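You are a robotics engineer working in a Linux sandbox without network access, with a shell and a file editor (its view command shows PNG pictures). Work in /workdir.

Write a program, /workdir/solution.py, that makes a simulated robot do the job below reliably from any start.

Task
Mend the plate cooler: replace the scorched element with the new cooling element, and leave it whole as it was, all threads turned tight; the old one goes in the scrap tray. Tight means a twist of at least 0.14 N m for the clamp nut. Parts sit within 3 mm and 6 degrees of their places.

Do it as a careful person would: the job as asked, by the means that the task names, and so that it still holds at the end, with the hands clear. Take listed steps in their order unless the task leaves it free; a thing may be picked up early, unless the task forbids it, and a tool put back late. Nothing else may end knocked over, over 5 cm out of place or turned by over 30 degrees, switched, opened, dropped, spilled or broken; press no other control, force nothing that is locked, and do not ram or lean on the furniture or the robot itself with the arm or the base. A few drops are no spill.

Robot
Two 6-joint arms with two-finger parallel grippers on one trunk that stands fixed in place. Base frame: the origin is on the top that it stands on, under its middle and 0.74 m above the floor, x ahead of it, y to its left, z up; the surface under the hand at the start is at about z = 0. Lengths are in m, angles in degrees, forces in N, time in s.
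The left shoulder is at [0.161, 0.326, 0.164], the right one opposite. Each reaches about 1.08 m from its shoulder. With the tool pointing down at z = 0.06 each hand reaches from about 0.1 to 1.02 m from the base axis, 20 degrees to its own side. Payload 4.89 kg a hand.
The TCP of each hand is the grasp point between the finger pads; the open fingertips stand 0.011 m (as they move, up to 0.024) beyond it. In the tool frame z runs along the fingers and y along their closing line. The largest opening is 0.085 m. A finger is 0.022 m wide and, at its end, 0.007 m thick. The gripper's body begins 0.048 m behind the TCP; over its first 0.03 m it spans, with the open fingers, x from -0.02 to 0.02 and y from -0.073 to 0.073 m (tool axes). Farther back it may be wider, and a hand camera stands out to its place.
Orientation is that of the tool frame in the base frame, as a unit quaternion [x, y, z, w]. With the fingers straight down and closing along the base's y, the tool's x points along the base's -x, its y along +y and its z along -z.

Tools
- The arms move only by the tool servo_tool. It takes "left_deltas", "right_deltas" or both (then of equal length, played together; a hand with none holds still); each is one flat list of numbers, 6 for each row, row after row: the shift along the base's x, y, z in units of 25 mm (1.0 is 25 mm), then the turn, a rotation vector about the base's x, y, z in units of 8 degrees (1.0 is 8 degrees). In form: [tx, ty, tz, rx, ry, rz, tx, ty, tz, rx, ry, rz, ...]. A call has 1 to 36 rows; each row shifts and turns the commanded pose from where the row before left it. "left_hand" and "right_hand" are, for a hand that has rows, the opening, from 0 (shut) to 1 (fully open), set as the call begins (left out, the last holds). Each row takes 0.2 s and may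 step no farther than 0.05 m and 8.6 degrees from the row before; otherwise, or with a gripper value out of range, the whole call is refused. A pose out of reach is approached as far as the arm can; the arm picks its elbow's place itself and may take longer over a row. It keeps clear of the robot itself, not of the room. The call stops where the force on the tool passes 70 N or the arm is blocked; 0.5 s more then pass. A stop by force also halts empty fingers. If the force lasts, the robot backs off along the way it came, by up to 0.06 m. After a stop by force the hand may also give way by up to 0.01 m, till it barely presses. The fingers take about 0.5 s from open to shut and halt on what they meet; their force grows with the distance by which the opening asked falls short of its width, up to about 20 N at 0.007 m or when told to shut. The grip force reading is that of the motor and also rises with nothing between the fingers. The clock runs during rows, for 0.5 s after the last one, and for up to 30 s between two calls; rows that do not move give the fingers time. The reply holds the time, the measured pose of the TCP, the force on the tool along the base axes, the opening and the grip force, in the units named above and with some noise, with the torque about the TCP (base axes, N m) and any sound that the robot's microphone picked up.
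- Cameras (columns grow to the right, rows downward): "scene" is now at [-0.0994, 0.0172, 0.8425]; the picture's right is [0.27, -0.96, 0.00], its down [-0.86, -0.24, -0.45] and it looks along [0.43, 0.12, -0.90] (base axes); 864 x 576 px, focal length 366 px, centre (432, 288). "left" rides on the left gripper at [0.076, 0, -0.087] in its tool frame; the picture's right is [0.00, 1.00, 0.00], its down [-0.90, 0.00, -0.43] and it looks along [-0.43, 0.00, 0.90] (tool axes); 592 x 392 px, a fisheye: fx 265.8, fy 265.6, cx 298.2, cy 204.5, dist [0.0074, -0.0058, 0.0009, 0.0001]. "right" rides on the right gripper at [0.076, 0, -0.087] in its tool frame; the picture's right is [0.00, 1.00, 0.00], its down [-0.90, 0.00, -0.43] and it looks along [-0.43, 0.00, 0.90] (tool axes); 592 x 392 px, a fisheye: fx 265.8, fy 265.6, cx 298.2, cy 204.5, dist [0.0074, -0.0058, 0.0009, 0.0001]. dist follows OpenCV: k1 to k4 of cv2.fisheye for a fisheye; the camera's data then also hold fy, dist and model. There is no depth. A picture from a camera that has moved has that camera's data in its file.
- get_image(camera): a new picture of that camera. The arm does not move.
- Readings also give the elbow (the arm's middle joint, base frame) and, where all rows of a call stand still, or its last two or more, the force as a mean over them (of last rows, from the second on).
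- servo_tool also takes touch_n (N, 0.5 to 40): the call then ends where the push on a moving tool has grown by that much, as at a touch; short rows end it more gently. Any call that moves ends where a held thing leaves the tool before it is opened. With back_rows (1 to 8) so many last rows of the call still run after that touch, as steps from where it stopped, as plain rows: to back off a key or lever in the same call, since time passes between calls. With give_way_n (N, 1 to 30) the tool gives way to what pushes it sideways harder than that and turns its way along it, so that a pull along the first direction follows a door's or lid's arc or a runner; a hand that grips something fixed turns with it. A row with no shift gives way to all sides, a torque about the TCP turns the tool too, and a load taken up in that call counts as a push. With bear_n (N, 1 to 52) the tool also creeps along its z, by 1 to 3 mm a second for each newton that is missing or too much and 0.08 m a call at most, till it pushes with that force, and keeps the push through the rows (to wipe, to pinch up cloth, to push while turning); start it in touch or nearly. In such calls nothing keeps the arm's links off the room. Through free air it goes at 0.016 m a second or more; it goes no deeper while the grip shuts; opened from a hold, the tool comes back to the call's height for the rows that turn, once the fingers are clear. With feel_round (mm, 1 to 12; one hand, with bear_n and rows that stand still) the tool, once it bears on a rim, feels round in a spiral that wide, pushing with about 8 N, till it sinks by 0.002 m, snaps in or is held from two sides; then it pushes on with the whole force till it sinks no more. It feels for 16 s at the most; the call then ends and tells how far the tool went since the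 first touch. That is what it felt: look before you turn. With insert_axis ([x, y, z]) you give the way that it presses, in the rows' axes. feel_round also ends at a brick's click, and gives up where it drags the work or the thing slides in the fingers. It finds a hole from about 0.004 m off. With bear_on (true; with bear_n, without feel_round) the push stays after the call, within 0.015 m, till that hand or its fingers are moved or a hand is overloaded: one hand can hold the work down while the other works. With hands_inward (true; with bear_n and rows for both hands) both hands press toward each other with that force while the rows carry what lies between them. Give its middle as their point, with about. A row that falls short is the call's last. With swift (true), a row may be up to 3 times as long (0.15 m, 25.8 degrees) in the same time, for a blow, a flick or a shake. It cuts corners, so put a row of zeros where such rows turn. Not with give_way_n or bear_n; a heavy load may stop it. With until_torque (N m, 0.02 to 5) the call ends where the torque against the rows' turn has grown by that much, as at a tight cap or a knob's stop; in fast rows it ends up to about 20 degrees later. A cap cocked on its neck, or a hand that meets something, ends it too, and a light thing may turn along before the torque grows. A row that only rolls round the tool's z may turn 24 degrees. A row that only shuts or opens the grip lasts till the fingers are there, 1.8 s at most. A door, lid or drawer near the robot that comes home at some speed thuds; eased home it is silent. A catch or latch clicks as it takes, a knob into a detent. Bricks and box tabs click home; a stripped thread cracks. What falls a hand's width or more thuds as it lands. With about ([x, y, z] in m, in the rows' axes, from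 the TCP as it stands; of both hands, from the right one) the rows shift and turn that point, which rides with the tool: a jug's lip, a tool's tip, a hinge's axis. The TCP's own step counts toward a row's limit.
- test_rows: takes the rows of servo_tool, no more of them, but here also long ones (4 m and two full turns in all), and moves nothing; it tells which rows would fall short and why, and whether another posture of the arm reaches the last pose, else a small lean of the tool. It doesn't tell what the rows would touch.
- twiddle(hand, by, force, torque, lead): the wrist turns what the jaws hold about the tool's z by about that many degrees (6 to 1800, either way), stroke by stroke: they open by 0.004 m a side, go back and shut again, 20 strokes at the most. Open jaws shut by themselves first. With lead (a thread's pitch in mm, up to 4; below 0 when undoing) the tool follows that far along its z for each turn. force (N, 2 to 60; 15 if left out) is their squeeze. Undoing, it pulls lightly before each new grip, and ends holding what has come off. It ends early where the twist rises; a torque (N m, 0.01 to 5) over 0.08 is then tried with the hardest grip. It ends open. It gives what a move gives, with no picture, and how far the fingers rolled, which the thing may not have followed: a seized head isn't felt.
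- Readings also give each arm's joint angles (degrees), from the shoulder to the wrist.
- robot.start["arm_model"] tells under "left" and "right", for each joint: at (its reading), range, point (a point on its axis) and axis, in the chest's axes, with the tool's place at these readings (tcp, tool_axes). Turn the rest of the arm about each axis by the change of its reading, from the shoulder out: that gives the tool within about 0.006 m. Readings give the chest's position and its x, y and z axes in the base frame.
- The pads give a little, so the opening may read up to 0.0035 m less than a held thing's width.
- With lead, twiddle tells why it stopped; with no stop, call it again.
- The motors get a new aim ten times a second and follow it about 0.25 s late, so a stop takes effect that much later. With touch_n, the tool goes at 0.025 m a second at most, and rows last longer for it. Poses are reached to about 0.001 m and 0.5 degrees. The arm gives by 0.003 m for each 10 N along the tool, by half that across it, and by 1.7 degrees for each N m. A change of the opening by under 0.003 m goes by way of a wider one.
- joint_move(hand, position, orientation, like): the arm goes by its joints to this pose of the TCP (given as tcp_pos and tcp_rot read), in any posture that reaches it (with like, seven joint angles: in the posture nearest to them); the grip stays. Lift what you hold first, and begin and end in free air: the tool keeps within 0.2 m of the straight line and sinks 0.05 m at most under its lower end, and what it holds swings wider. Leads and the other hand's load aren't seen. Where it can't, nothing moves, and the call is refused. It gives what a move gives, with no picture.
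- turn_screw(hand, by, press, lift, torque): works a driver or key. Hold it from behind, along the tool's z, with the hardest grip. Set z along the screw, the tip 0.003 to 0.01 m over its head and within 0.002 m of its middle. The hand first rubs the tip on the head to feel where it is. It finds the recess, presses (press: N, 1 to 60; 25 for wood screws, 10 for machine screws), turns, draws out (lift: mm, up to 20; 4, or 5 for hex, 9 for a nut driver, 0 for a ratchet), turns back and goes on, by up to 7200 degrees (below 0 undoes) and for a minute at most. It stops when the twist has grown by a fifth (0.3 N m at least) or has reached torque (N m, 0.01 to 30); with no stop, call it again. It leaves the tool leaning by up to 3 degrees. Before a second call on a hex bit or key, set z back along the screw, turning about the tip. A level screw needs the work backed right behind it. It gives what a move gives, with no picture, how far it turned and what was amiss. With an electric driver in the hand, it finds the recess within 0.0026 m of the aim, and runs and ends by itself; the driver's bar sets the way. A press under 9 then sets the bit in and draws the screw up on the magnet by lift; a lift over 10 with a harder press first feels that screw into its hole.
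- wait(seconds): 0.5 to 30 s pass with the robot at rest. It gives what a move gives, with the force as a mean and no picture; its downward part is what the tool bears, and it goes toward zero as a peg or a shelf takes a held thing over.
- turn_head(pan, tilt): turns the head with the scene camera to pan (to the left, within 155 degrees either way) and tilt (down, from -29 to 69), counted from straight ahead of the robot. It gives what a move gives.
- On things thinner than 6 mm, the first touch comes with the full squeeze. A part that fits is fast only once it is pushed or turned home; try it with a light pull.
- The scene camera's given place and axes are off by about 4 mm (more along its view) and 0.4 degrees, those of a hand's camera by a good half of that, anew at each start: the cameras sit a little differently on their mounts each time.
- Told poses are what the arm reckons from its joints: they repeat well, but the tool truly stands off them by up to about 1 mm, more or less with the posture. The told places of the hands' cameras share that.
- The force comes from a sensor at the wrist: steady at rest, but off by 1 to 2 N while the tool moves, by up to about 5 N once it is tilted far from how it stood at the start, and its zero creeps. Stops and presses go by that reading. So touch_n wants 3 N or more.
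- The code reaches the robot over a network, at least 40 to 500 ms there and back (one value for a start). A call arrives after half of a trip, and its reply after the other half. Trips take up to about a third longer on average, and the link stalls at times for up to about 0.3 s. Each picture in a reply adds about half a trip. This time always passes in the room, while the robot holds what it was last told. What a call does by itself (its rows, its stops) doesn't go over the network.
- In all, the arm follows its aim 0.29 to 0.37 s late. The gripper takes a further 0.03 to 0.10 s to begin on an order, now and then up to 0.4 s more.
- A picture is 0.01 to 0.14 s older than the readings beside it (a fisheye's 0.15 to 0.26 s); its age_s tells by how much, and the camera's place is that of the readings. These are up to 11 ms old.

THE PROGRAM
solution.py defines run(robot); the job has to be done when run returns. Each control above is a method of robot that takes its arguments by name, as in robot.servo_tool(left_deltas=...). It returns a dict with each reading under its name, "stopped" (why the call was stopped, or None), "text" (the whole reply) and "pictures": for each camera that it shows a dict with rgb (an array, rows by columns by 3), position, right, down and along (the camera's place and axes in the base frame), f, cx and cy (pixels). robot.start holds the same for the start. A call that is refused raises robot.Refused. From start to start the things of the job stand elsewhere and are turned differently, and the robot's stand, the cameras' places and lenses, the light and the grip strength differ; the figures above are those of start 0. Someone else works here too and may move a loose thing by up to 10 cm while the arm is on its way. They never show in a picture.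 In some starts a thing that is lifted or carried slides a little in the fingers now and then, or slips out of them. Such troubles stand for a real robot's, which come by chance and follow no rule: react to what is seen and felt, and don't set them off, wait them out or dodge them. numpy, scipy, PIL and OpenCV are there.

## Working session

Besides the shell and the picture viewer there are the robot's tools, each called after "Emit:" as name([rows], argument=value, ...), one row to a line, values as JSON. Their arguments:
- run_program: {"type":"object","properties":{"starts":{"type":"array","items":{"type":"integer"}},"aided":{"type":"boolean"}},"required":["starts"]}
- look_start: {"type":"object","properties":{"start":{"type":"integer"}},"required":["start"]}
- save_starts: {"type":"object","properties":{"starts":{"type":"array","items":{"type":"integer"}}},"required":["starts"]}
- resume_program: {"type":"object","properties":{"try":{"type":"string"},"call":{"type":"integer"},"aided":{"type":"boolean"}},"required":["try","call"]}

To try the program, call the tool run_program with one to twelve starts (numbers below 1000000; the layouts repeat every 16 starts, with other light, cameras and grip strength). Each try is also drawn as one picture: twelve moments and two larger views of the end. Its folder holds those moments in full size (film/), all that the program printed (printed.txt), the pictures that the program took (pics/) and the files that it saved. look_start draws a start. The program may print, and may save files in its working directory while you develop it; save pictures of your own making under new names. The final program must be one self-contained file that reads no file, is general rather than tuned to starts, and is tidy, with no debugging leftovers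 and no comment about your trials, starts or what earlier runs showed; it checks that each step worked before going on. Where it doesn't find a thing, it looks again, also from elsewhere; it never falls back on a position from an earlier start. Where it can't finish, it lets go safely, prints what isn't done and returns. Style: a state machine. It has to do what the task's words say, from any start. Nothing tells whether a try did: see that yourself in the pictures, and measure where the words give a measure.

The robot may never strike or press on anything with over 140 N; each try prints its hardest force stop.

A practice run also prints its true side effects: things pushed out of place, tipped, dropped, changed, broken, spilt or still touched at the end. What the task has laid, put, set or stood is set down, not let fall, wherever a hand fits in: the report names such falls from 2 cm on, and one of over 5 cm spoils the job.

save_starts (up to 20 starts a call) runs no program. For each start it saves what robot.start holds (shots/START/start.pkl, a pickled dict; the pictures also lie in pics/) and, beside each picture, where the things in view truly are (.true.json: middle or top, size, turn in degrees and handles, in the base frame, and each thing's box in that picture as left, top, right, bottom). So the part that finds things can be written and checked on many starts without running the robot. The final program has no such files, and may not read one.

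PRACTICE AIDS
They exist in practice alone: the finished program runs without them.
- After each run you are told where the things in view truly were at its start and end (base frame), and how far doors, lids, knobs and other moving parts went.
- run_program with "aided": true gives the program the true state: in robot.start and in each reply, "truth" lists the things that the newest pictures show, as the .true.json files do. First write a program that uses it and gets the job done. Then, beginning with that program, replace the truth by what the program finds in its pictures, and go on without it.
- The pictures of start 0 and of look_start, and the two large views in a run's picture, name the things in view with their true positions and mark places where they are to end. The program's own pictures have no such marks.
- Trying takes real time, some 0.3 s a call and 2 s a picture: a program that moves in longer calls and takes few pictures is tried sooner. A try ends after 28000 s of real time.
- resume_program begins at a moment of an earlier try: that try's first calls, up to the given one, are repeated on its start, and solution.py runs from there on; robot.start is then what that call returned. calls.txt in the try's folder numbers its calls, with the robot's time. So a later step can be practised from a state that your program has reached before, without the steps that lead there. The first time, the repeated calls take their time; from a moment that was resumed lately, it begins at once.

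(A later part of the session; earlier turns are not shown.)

```bash
cd /workdir; ls; ls dev runs; cat dev/base.py; cat dev/vis0.py
```

```text
dev
pics
runs
shots
solution.py
start0
summ.py
v
dev:
base.py
mont.py
mount_007_start0.npy
mount_007_start5.npy
t1.py
t2.py
vis0.py

runs:
002_start1
003_start0
004_start0
005_start0
006_start0
006_start5
007_start0
007_start5
008_start5
009_start0
009_start1
009_start14
009_start3
009_start5
009_start9
import numpy as np, pickle, time
from scipy.spatial.transform import Rotation as Rot
np.set_printoptions(suppress=True, precision=2, linewidth=200)
DOWN = Rot.from_quat([0, 1, 0, 0])

def ori(yaw=0.0, pitch=0.0, roll=0.0):
    return Rot.from_euler('z', yaw, degrees=True) * Rot.from_euler('y', pitch, degrees=True) * Rot.from_euler('x', roll, degrees=True) * DOWN

def ext(w):
    return float(np.interp(w, [0, 0.0215, 0.0405, 0.0592, 0.0853], [0.0236, 0.0236, 0.0222, 0.0185, 0.0104]))

class R:
    def __init__(s, robot, h='right'):
        s.r = robot; s.last = robot.start; s.shots = []; s.h = h; s.sync(); s.t0 = time.time()
    def pose(s, h=None):
        h = h or s.h
        return np.array(s.last[h + '_tcp_pos']), Rot.from_quat(s.last[h + '_tcp_rot'])
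    def sync(s):
        s.p, s.q = s.pose()
    def upd(s, rep):
        s.last = rep
        return rep
    def rows(s, rows, opening=None, **kw):
        rows = np.array(rows, float)
        while len(rows):
            part, rows = rows[:36], rows[36:]
            a = {s.h + '_deltas': [float(x) for x in (part / [0.025, 0.025, 0.025, 8, 8, 8]).ravel()]}
            if opening is not None: a[s.h + '_hand'] = opening
            rep = s.upd(s.r.servo_tool(**a, **kw))
            p0, q0 = s.p, s.q
            for x in part:
                s.p = s.p + x[:3]; s.q = Rot.from_rotvec(x[3:], degrees=True) * s.q
            if rep['stopped']:
                d = s.p - p0
                if "row's line" in rep['stopped'] and np.linalg.norm(d) > 1e-6 and np.abs(part[:, 3:]).sum() < 0.01:
                    u = d / np.linalg.norm(d); s.p = p0 + u * np.dot(s.pose()[0] - p0, u)
                else: s.sync()
                break
        return rep
    def move(s, p, rot=None, step=0.03, ang=7.5, hold=0, opening=None, **kw):
        if rot is None: rot = s.q
        d = np.array(p) - s.p; w = (rot * s.q.inv()).as_rotvec(degrees=True)
        n = max(1, int(np.ceil(np.linalg.norm(d) / step)), int(np.ceil(np.linalg.norm(w) / ang)))
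        return s.rows([list(d / n) + list(w / n)] * n + [[0] * 6] * hold, opening, **kw)
    def roll(s, deg, opening=None, pre=0, step=23.9, tail=(), **kw):
        n = int(np.ceil(abs(deg) / step)); z = s.q.apply([0, 0, -1])
        return s.rows([[0] * 6] * pre + [[0, 0, 0] + list(z * deg / n)] * n + list(tail), opening, **kw)
    def grip(s, opening):
        return s.rows([[0] * 6], opening)
    def shot(s, tag='', *names, cam=None):
        cam = cam or s.h
        rep = s.r.get_image(camera=cam)
        st = {k: v for k, v in s.last.items() if k not in ('pictures', 'text')}; st['truth'] = rep.get('truth')
        s.shots.append((tag, cam, rep['pictures'][cam], st))
        if names: print('   ', tag, tru(rep, *names))
        return rep
    def P(s, tag):
        rep, h = s.last, s.h
        extra = [l for l in rep['text'].split('\n') if not l.startswith(('left', 'right', 'chest', 'head', 'clock', 'stopped in'))]
        p, q = s.pose()
        print(f"{round(time.time()-s.t0)} {tag} t={rep['clock']} p={p*1000} e={(p-s.p)*1000} er={(q*s.q.inv()).as_rotvec(degrees=True)} F={rep[h+'_wrist_force']} T={rep[h+'_wrist_torque']} o={rep[h+'_opening']} g={rep[h+'_gripper_force']} st={(rep['stopped'] or '')[:90]} {extra}", flush=True)
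    def save(s, name='shots.pkl'):
        pickle.dump(s.shots, open(name, 'wb'))

def tru(rep, *names):
    return [(t['name'], t['centre'], t['yaw'], t['tilt']) for t in rep.get('truth', []) if 'centre' in t and 'yaw' in t and any(n in t['name'] for n in names)]

def park_left(r, bearing=170, rad=0.42, z=0.38):
    p, q = r.pose('left')
    b = np.array([0.06, 0.42]); d = p[:2] - b
    a0 = np.arctan2(d[1], d[0]); r0 = np.hypot(*d); n = 24
    rows = []; prev = p
    for i in range(1, n + 1):
        a = a0 + (np.radians(bearing) - a0) * i / n; rr = r0 + (rad - r0) * i / n
        nx = np.array([b[0] + rr * np.cos(a), b[1] + rr * np.sin(a), p[2] + (z - p[2]) * i / n])
        rows += list((nx - prev) / 0.025) + [0, 0, (bearing - np.degrees(a0)) / n / 8]; prev = nx
    return r.upd(r.r.servo_tool(left_deltas=[float(x) for x in rows]))
import numpy as np, cv2, pickle
from scipy.spatial.transform import Rotation as Rot
from scipy.optimize import least_squares
np.set_printoptions(suppress=True, precision=3, linewidth=200)

class View:
    def __init__(s, pic, mount=None):
        s.rgb = pic['rgb'].astype(np.float32)
        s.axes0 = np.array([pic['right'], pic['down'], pic['along']], float)
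        u, _, vt = np.linalg.svd(s.axes0); s.axes0 = u @ vt
        s.pos0 = np.array(pic['position'], float)
        s.f = np.array([pic['f'], pic.get('fy', pic['f'])]); s.c = np.array([pic['cx'], pic['cy']])
        s.dist = pic.get('dist') if pic.get('model') == 'fisheye' else None
        s.set(np.zeros(6) if mount is None else mount)
    def set(s, m):
        s.pos = s.pos0 + m[:3] @ s.axes0
        s.axes = Rot.from_rotvec(m[3:]).as_matrix() @ s.axes0
    def project(s, P):
        q = (np.asarray(P) - s.pos) @ s.axes.T
        if s.dist is None: return q[..., :2] / q[..., 2:] * s.f + s.c
        r = np.hypot(q[..., 0], q[..., 1]) + 1e-12; t = np.arctan2(r, q[..., 2]); k = s.dist; t2 = t * t
        td = t * (1 + t2 * (k[0] + t2 * (k[1] + t2 * (k[2] + t2 * k[3]))))
        return q[..., :2] * (td / r)[..., None] * s.f + s.c
    def ortho(s, c, z, half, res):
        g = np.arange(-half, half + res / 2, res)
        X, Y = np.meshgrid(c[0] + g, c[1] + g, indexing='ij')
        uv = s.project(np.stack([X, Y, np.full_like(X, z)], -1)).astype(np.float32)
        return cv2.remap(s.rgb, uv[..., 0], uv[..., 1], cv2.INTER_CUBIC).clip(0, 255)

def sample(img, uv):
    uv = uv.astype(np.float32)
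    from scipy.ndimage import map_coordinates
    return map_coordinates(img, [uv[..., 1], uv[..., 0]], order=1, mode='nearest')

def square(h, z, n=14, span=0.85):
    t = np.linspace(-span, span, n) * h; P = []; N = []
    for a in ((1, 0), (0, 1), (-1, 0), (0, -1)):
        a = np.array(a); b = np.array([-a[1], a[0]])
        for x in t: P.append([*(a * h + b * x), z]); N.append([*a, 0])
    return np.array(P), np.array(N, float)
def circle(r, z, n=32, c=(0, 0)):
    a = (np.arange(n) + .5) * 2 * np.pi / n; N = np.stack([np.cos(a), np.sin(a), 0 * a], 1)
    return N * r + [c[0], c[1], z], N
def place(P, x, y, yaw):
    return Rot.from_euler('z', yaw).apply(P) + [x, y, 0]
def edges(v, img, P, N, reach=3):
    T = np.cross([0, 0, 1], N)
    uv = v.project(P); t = v.project(P + T * 1e-4) - uv; t /= np.linalg.norm(t, axis=1)[:, None]
    n = np.stack([t[:, 1], -t[:, 0]], 1); n *= np.sign(((v.project(P + N * 1e-4) - uv) * n).sum(1))[:, None]
    d = np.arange(-reach - 1, reach + 1.01, 0.25)
    pr = sum(sample(img, uv[:, None] + n[:, None] * d[None, :, None] + t[:, None] * k) for k in (-1, 0, 1)) / 3
    from scipy.ndimage import gaussian_filter1d
    g = -gaussian_filter1d(pr, 2.5, axis=1, order=1, mode='nearest') * 4
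    i = g[:, 4:-4].argmax(1) + 4; j = np.arange(len(i)); a, b, c = g[j, i - 1], g[j, i], g[j, i + 1]
    off = d[i] + 0.25 * 0.5 * (a - c) / np.minimum(a - 2 * b + c, -1e-6)
    ok = (b >= a) & (b >= c)
    return uv + n * off[:, None], n, b * ok
```

```bash
cd /workdir; cat dev/t2.py; cat dev/mont.py; cat solution.py | head -150
```

```text
import sys; sys.path.insert(0,'dev')
from vis0 import *
FREE=sys.argv[1].split(',') if len(sys.argv)>1 else []
IDX=[int(i) for i in sys.argv[2].split(',')] if len(sys.argv)>2 else range(1,12)
for st,c,zg in ((0,(0.3,0.17),94.1),(1,(0.3,0.17),94.8),(3,(0.3,0.12),95.0),(5,(0.25,0.12),94.5),(9,(0.3,0.17),95.4),(14,(0.3,0.17),95.0)):
    S=pickle.load(open(f'runs/009_start{st}/shots.pkl','rb')); zg/=1000
    V=[View(S[i][2]) for i in IDX]; f0=V[0].f.copy()
    def models(q):
        out=[]
        P,N=square(q['hg'],zg); out.append(('blue',P,N,'g'))
        P,N=circle(q['r0'],zg,40); out.append(('blue',P,-N,'g'))
        for k in ('r1','r2','r3'):
            P,N=circle(q[k]+q['w'],zg,32); out.append(('blue',P,N,'g'))
            P,N=circle(q[k]-q['w'],zg,32); out.append(('blue',P,-N,'g'))
        P,N=square(q['hp'],zg-q['zp'],20); out.append(('white',P,N,'p'))
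        return [(ch,place(P,q['x'+w],q['y'+w],q['a'+w]),place(N,0,0,q['a'+w])) for ch,P,N,w in out]
    q0=dict(hg=.0295,r0=.0261,r1=.007,r2=.0134,r3=.0199,w=.0012,hp=.05,zp=.068,fs=0,xg=c[0],yg=c[1],ag=0,xp=c[0],yp=c[1],ap=0)
    keys=FREE+['xg','yg','ag','xp','yp','ap']; x=np.r_[np.zeros(6),[q0[k] for k in keys]]; nf=len(FREE)
    for it,reach in enumerate((7,6,4,3,2,2,1.5,1.5)):
        q={**q0,**dict(zip(keys,x[6:]))}; M=models(q); obs=[]
        for v in V:
            v.set(x[:6]); ch={'blue':v.rgb[...,2]-v.rgb[...,0],'white':v.rgb[...,2]}
            for mi,(n,P,N) in enumerate(M):
                if it<3 and 0<mi<8: continue
                uv,nn,g=edges(v,ch[n],P,N,reach); ok=g>(6 if n=='blue' else 12); obs.append((v,mi,ok,uv[ok],nn[ok]))
        x0=x.copy()
        def f(x):
            q={**q0,**dict(zip(keys,x[6:]))};M=models(q); r=[]
            for v in V: v.set(x[:6]); v.f=f0*(1+q['fs'])
            for v,mi,ok,uv,nn in obs: r.append(((v.project(M[mi][1][ok])-uv)*nn).sum(1))
            r=np.concatenate(r); sc=max(0.3,reach/5); r=np.sign(r)*sc*np.sqrt(np.log1p((r/sc)**2))
            return np.concatenate([r,x[:3]/0.0015*0.5,x[3:6]/0.003*0.5,(x[6:6+nf]-x0[6:6+nf])*(30000 if it<3 else 10)])
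        s=least_squares(f,x,x_scale=0.001,max_nfev=8); x=s.x
    print(st,'mount',(x[:3]*1000).round(2),np.degrees(x[3:6]).round(2),' '.join(f'{k}={v*1000:.2f}' for k,v in zip(keys,x[6:])),'med %.3f'%np.median(abs(s.fun)))
    if not FREE and len(sys.argv)<3: np.save(f'dev/mount_{st}.npy',x[:6])
import sys,pickle,cv2,numpy as np
def mont(ims,out,cols=2,scale=1.5,labels=None):
    ims=[cv2.resize(i,None,fx=scale,fy=scale,interpolation=cv2.INTER_CUBIC) for i in ims]
    h=max(i.shape[0] for i in ims); w=max(i.shape[1] for i in ims)
    rows=(len(ims)+cols-1)//cols
    W=np.zeros((rows*h,cols*w,3),np.uint8)
    for k,i in enumerate(ims):
        i=np.ascontiguousarray(i)
        if labels: cv2.putText(i,str(labels[k]),(4,16),0,0.55,(255,255,0),2)
        W[k//cols*h:k//cols*h+i.shape[0],k%cols*w:k%cols*w+i.shape[1]]=i
    cv2.imwrite(out,W[:,:,::-1])
if __name__=='__main__':
    S=pickle.load(open(sys.argv[1],'rb'))
    idx=[int(x) for x in sys.argv[2].split(',')]
    mont([S[i][2]['rgb'] for i in idx],'/workdir/v/m.png',cols=int(sys.argv[3]),scale=float(sys.argv[4]),labels=[f'{i} {S[i][0]}' for i in idx])
import numpy as np, pickle, time
from scipy.spatial.transform import Rotation as Rot
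np.set_printoptions(suppress=True, precision=2, linewidth=200)
DOWN = Rot.from_quat([0, 1, 0, 0])

def ori(yaw=0.0, pitch=0.0, roll=0.0):
    return Rot.from_euler('z', yaw, degrees=True) * Rot.from_euler('y', pitch, degrees=True) * Rot.from_euler('x', roll, degrees=True) * DOWN

def ext(w):
    return float(np.interp(w, [0, 0.0215, 0.0405, 0.0592, 0.0853], [0.0236, 0.0236, 0.0222, 0.0185, 0.0104]))

class R:
    def __init__(s, robot, h='right'):
        s.r = robot; s.last = robot.start; s.shots = []; s.h = h; s.sync(); s.t0 = time.time()
    def pose(s, h=None):
        h = h or s.h
        return np.array(s.last[h + '_tcp_pos']), Rot.from_quat(s.last[h + '_tcp_rot'])
    def sync(s):
        s.p, s.q = s.pose()
    def upd(s, rep):
        s.last = rep
        return rep
    def rows(s, rows, opening=None, **kw):
        rows = np.array(rows, float)
        while len(rows):
            part, rows = rows[:36], rows[36:]
            a = {s.h + '_deltas': [float(x) for x in (part / [0.025, 0.025, 0.025, 8, 8, 8]).ravel()]}
            if opening is not None: a[s.h + '_hand'] = opening
            rep = s.upd(s.r.servo_tool(**a, **kw))
            p0, q0 = s.p, s.q
            for x in part:
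                s.p = s.p + x[:3]; s.q = Rot.from_rotvec(x[3:], degrees=True) * s.q
            if rep['stopped']:
                d = s.p - p0
                if "row's line" in rep['stopped'] and np.linalg.norm(d) > 1e-6 and np.abs(part[:, 3:]).sum() < 0.01:
                    u = d / np.linalg.norm(d); s.p = p0 + u * np.dot(s.pose()[0] - p0, u)
                else: s.sync()
                break
        return rep
    def move(s, p, rot=None, step=0.03, ang=7.5, hold=0, opening=None, **kw):
        if rot is None: rot = s.q
        d = np.array(p) - s.p; w = (rot * s.q.inv()).as_rotvec(degrees=True)
        n = max(1, int(np.ceil(np.linalg.norm(d) / step)), int(np.ceil(np.linalg.norm(w) / ang)))
        return s.rows([list(d / n) + list(w / n)] * n + [[0] * 6] * hold, opening, **kw)
    def roll(s, deg, opening=None, pre=0, step=23.9, tail=(), **kw):
        n = int(np.ceil(abs(deg) / step)); z = s.q.apply([0, 0, -1])
        return s.rows([[0] * 6] * pre + [[0, 0, 0] + list(z * deg / n)] * n + list(tail), opening, **kw)
    def grip(s, opening):
        return s.rows([[0] * 6], opening)
    def shot(s, tag='', *names, cam=None):
        cam = cam or s.h
        rep = s.r.get_image(camera=cam)
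        st = {k: v for k, v in s.last.items() if k not in ('pictures', 'text')}; st['truth'] = rep.get('truth')
        s.shots.append((tag, cam, rep['pictures'][cam], st))
        if names: print('   ', tag, tru(rep, *names))
        return rep
    def P(s, tag):
        rep, h = s.last, s.h
        extra = [l for l in rep['text'].split('\n') if not l.startswith(('left', 'right', 'chest', 'head', 'clock', 'stopped in'))]
        p, q = s.pose()
        print(f"{round(time.time()-s.t0)} {tag} t={rep['clock']} p={p*1000} e={(p-s.p)*1000} er={(q*s.q.inv()).as_rotvec(degrees=True)} F={rep[h+'_wrist_force']} T={rep[h+'_wrist_torque']} o={rep[h+'_opening']} g={rep[h+'_gripper_force']} st={(rep['stopped'] or '')[:90]} {extra}", flush=True)
    def save(s, name='shots.pkl'):
        pickle.dump(s.shots, open(name, 'wb'))

def tru(rep, *names):
    return [(t['name'], t['centre'], t['yaw'], t['tilt']) for t in rep.get('truth', []) if 'centre' in t and 'yaw' in t and any(n in t['name'] for n in names)]

def park_left(r, bearing=170, rad=0.42, z=0.38):
    p, q = r.pose('left')
    b = np.array([0.06, 0.42]); d = p[:2] - b
    a0 = np.arctan2(d[1], d[0]); r0 = np.hypot(*d); n = 24
    rows = []; prev = p
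    for i in range(1, n + 1):
        a = a0 + (np.radians(bearing) - a0) * i / n; rr = r0 + (rad - r0) * i / n
        nx = np.array([b[0] + rr * np.cos(a), b[1] + rr * np.sin(a), p[2] + (z - p[2]) * i / n])
        rows += list((nx - prev) / 0.025) + [0, 0, (bearing - np.degrees(a0)) / n / 8]; prev = nx
    return r.upd(r.r.servo_tool(left_deltas=[float(x) for x in rows]))

def run(robot):
    r = R(robot); r.q = ori(0); Z=[0]*6
    c = np.array([t['centre'] for t in robot.start['truth'] if t['name']=='heat sink'][0]); c[2]=0
    park_left(r, 135)
    P, S = r.P, r.shot
    r.move([0.40, -0.25, 0.33], opening=0.0)
    robot.turn_head(pan=20, tilt=65)
    r.shot('scene', cam='scene')
    def look(cam, yaw, z, tag='cal'):
        r.move(np.r_[cam[:2], z] + Rot.from_euler('z', yaw, degrees=True).apply([0.076, 0, 0]), ori(yaw), hold=1); S(tag)
    look(c + [-0.04, 0, 0], 0, 0.28, 'high')
    look(c + [-0.02, 0.1, 0], 0, 0.2)
    look(c + [-0.02, -0.1, 0], 0, 0.2)
    for yaw in (-90, 0, 90, 180):
        r.move(c + [0, 0, 0.2]); r.roll(-90 if yaw == -90 else 90)
        look(c, yaw, 0.16)
        look(c - Rot.from_euler('z', yaw, degrees=True).apply([0.08, 0, 0]), yaw, 0.22)
    r.roll(-180)
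    for name, d, z in (('guard', (0.0, 0.0), 0.0944), ('nut', (-0.025, -0.025), 0.12), ('plate', (-0.0445, 0.0), 0.026), ('board', (-0.02, -0.13), 0.011), ('board2', (0.13, 0.13), 0.011)):
        r.move([c[0] + d[0], c[1] + d[1], 0.17], ori(90 if name == 'plate' else 0))
        if name == 'plate': continue
        r.move([r.p[0], r.p[1], z + 0.0236 + 0.006])
        r.move(r.p - [0, 0, 0.012], step=0.002, touch_n=3); P(name + ' %.1f' % (r.pose()[0][2] * 1000 - 23.6))
        r.move([r.p[0], r.p[1], 0.17])
    look(c + [-0.035, 0.19, 0], 0, 0.10, 'element')
    look(c + [-0.075, 0.19, 0], 0, 0.07, 'element')
    r.move([r.p[0], r.p[1], 0.17])
    look(c + [-0.03, -0.22, 0], 0, 0.17, 'tray')
    r.save()
    print('\n' * 3000)
```

```bash
cd /workdir; python dev/mont.py runs/009_start1/shots.pkl 0,1,2,6,12,14 2 1.0; nproc; free -g; python -c "import cv2, scipy, numpy; print(cv2.__version__, scipy.__version__, numpy.__version__)"
```

```text
2
               total        used        free      shared  buff/cache   available
Mem:               3           0           3           0           0           3
Swap:              0           0           0
4.12.0 1.16.1 2.3.5
```

View /workdir/v/m.png

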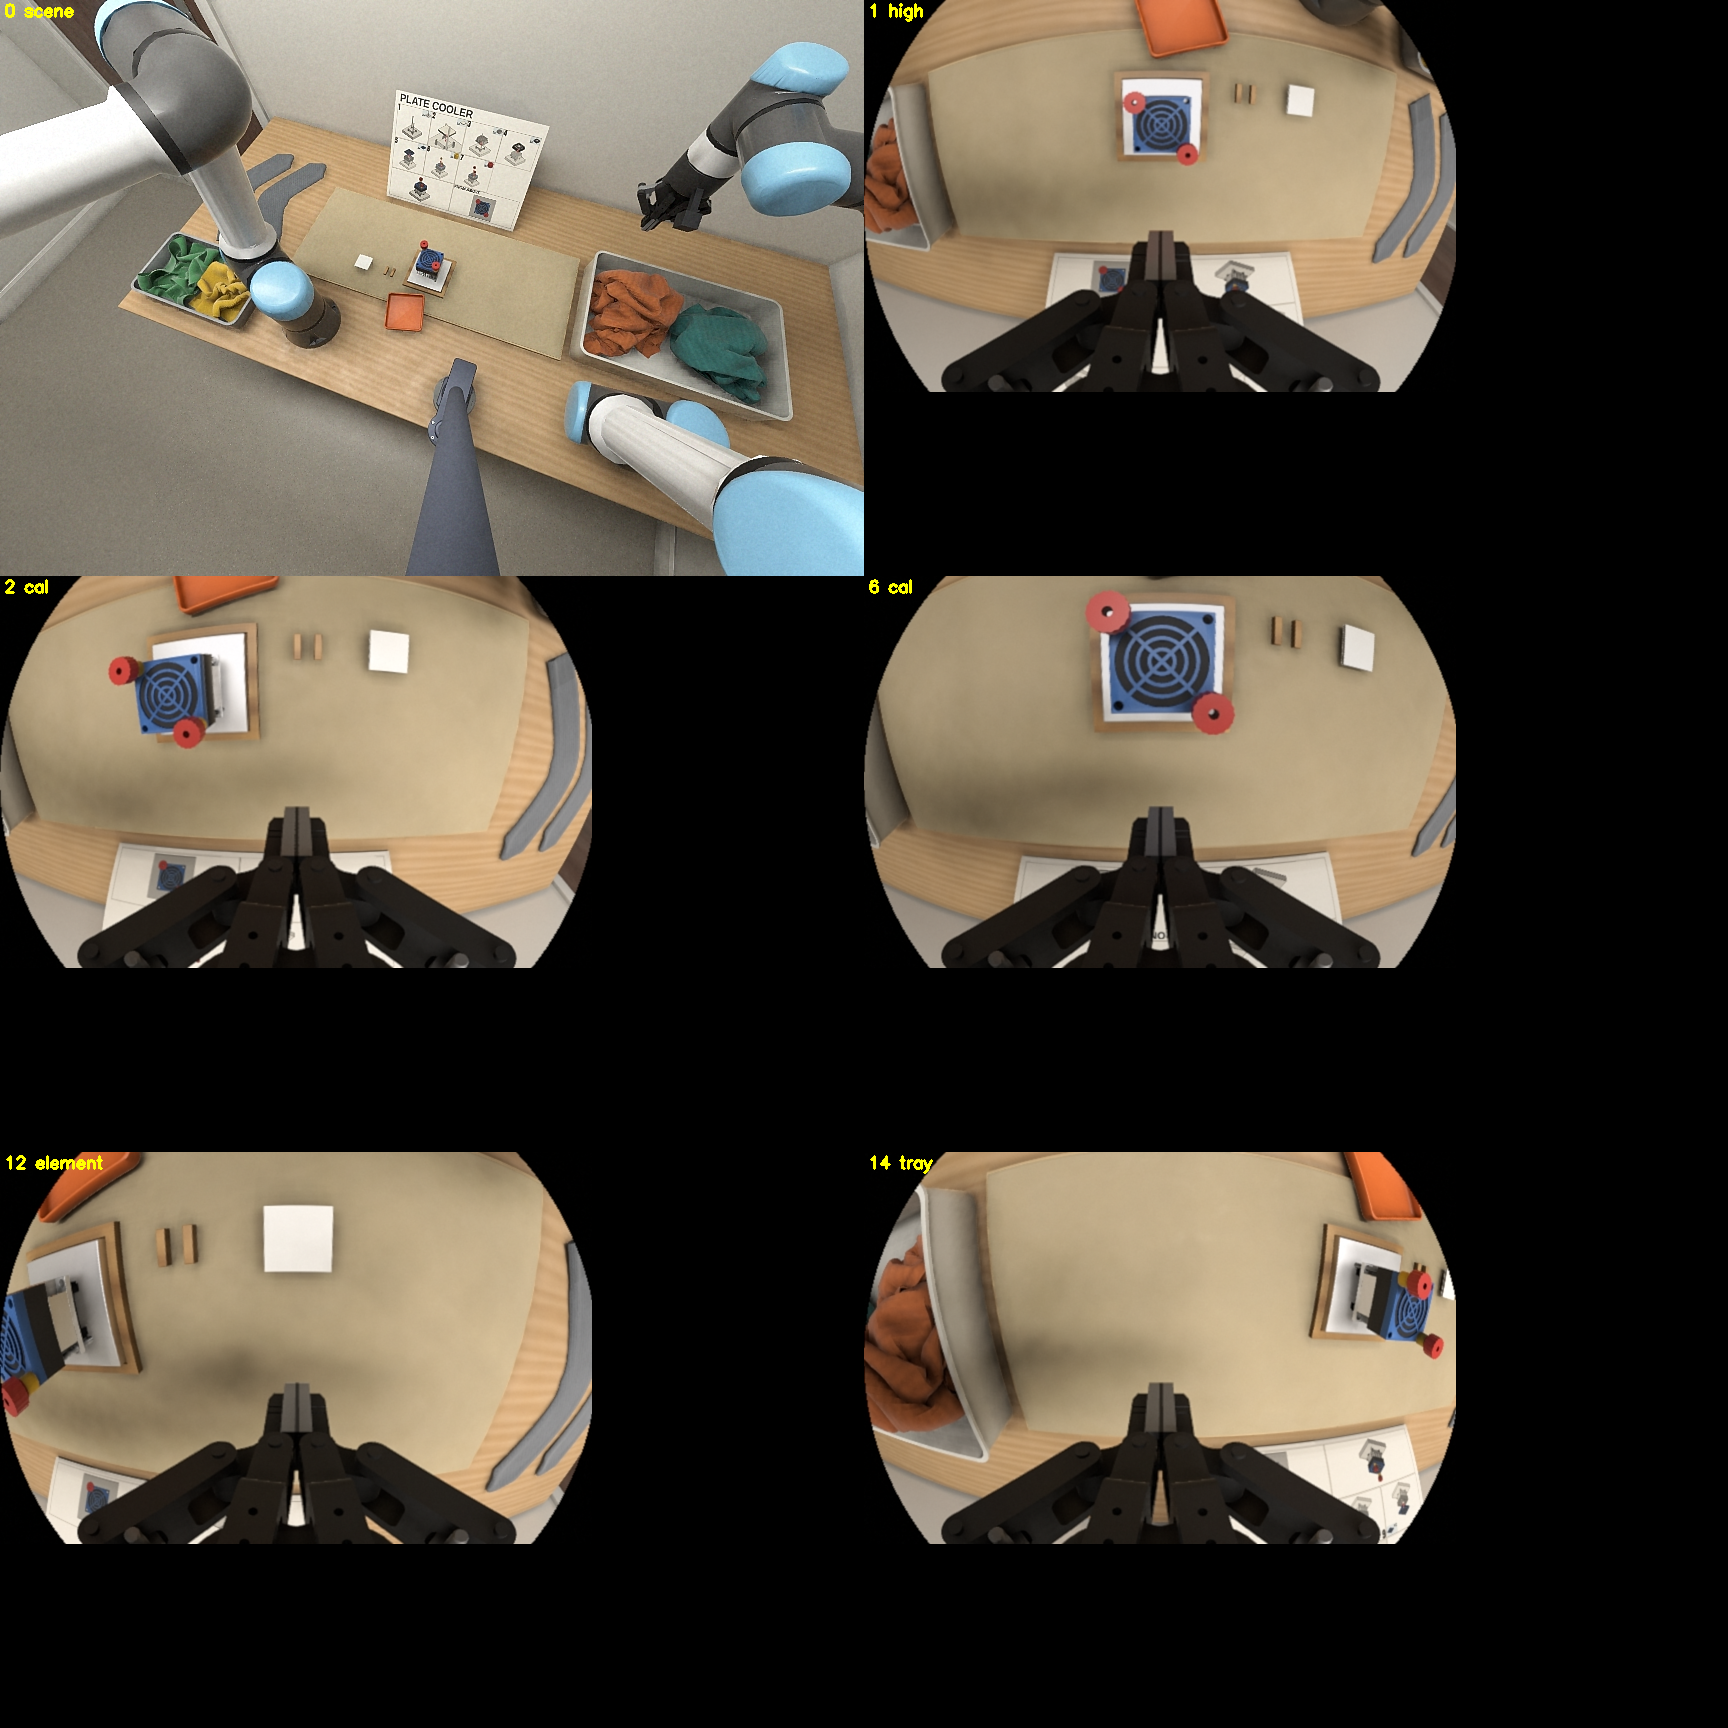

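```bash
cd /workdir; python - <<'E'
import pickle
S=pickle.load(open('runs/008_start5/shots.pkl','rb'))
print([(i,s[0]) for i,s in enumerate(S)])
S=pickle.load(open('runs/007_start5/shots.pkl','rb'))
print([(i,s[0]) for i,s in enumerate(S)])
E
cat runs/008_start5/printed.txt | cut -c1-260 | head -5; ls runs/008_start5 runs/007_start5; cat summ.py | head -30
```

```text
[(0, 'old gripped'), (1, 'old held'), (2, 'scorched down'), (3, 'empty'), (4, 'empty'), (5, 'cooling above'), (6, 'cooling gripped'), (7, 'cooling over'), (8, 'cooling in'), (9, 'cooling after'), (10, 'sink above'), (11, 'sink gripped'), (12, 'sink over'), (13, 'sink in'), (14, 'sink after'), (15, 'fan above'), (16, 'fan gripped'), (17, 'fan over'), (18, 'fan in'), (19, 'fan after'), (20, 'guard above'), (21, 'guard gripped'), (22, 'guard over'), (23, 'guard in'), (24, 'guard after'), (25, 'collar above'), (26, 'collar gripped'), (27, 'collar over'), (28, 'collar in'), (29, 'collar after'), (30, 'collar above'), (31, 'collar gripped'), (32, 'collar over'), (33, 'collar in'), (34, 'collar after'), (35, 'nut above'), (36, 'nut gripped'), (37, 'nut over'), (38, 'nut above'), (39, 'nut gripped'), (40, 'nut over')]
[(0, 'scene'), (1, 'top'), (2, 'cal'), (3, 'cal'), (4, 'cal'), (5, 'cal'), (6, 'nut held'), (7, 'nut down'), (8, 'nut above'), (9, 'nut held'), (10, 'nut down'), (11, 'nut above'), (12, 'top collars'), (13, 'collar gripped'), (14, 'collar held'), (15, 'collar down'), (16, 'collar above'), (17, 'collar gripped'), (18, 'collar held'), (19, 'collar down'), (20, 'collar above'), (21, 'top guard'), (22, 'guard gripped'), (23, 'guard held'), (24, 'guard held'), (25, 'guard down'), (26, 'guard above'), (27, 'top fan'), (28, 'fan gripped'), (29, 'fan held'), (30, 'fan held'), (31, 'fan down'), (32, 'fan above'),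 (33, 'top sink'), (34, 'sink gripped'), (35, 'sink held'), (36, 'sink held'), (37, 'sink down'), (38, 'sink above'), (39, 'top element'), (40, 'top element'), (41, 'top element')]
1 old precise [-0.2  0.2  0.5] t=335.5 p=[250.5 120.2  67.5] e=[-0.2  0.2  0.5] er=[-0.11  0.    0.23] F=[-0.1, 1.0, 0.6] T=[-0.14, -0.01, 0.01] o=0.0515 g=0.1 st= []
3 at old t=337.1 p=[250.7 120.3  59.2] e=[0.  0.3 0.2] er=[-0.11  0.    0.23] F=[-0.4, 0.7, 0.4] T=[-0.1, -0.06, 0.01] o=0.0515 g=0.0 st= []
4 grip t=338.9 p=[250.7 120.1  59.1] e=[0.  0.1 0.1] er=[-0.23  0.    0.23] F=[-0.2, 0.5, 0.4] T=[-0.06, -0.03, 0.01] o=0.04 g=22.7 st= []
    old held [('scorched element', [0.25, 0.12, 0.13], -90.0, 0), ('cold plate', [0.251, 0.12, 0.062], -90.0, 0)]
13 put t=347.1 p=[ 220.1 -100.2   37.5] e=[ 0.1 -0.2  0. ] er=[-0.11  0.    0.11] F=[0.1, 0.5, 0.7] T=[-0.07, -0.01, 0.0] o=0.04 g=23.1 st=stopped in row 5 (right hand): the force on the tool changed by as much as was asked; the  []
runs/007_start5:
calls.txt
film
film.png
pics
printed.txt
shots.pkl
solution.py

runs/008_start5:
calls.txt
film
film.png
pics
printed.txt
shots.pkl
solution.py
import json,pickle,numpy as np
for s in range(16):
    st=pickle.load(open(f'shots/{s}/start.pkl','rb'))
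    T=json.load(open(f'shots/{s}/pics/000_scene.true.json'))['things']
    print('---',s,'L',st['left_tcp_pos'],'R',st['right_tcp_pos'],'head',st['head pan, tilt'],'chest',st['chest position'], 'sh', st['arm_model']['left']['point'][0], st['arm_model']['right']['point'][0])
    for t in T:
        if 'centre' in t: print('   ',t['name'],t['centre'],t.get('size'),t.get('yaw'))
```

```bash
cd /workdir; python dev/mont.py runs/008_start5/shots.pkl 1,3,5,6,7,9,10,11,12,14,15,16 3 1.0; cp v/m.png v/m1.png;  python dev/mont.py runs/008_start5/shots.pkl 19,20,21,22,24,25,26,27,35,36,37,39 3 1.0
```

```text
(no output)
```

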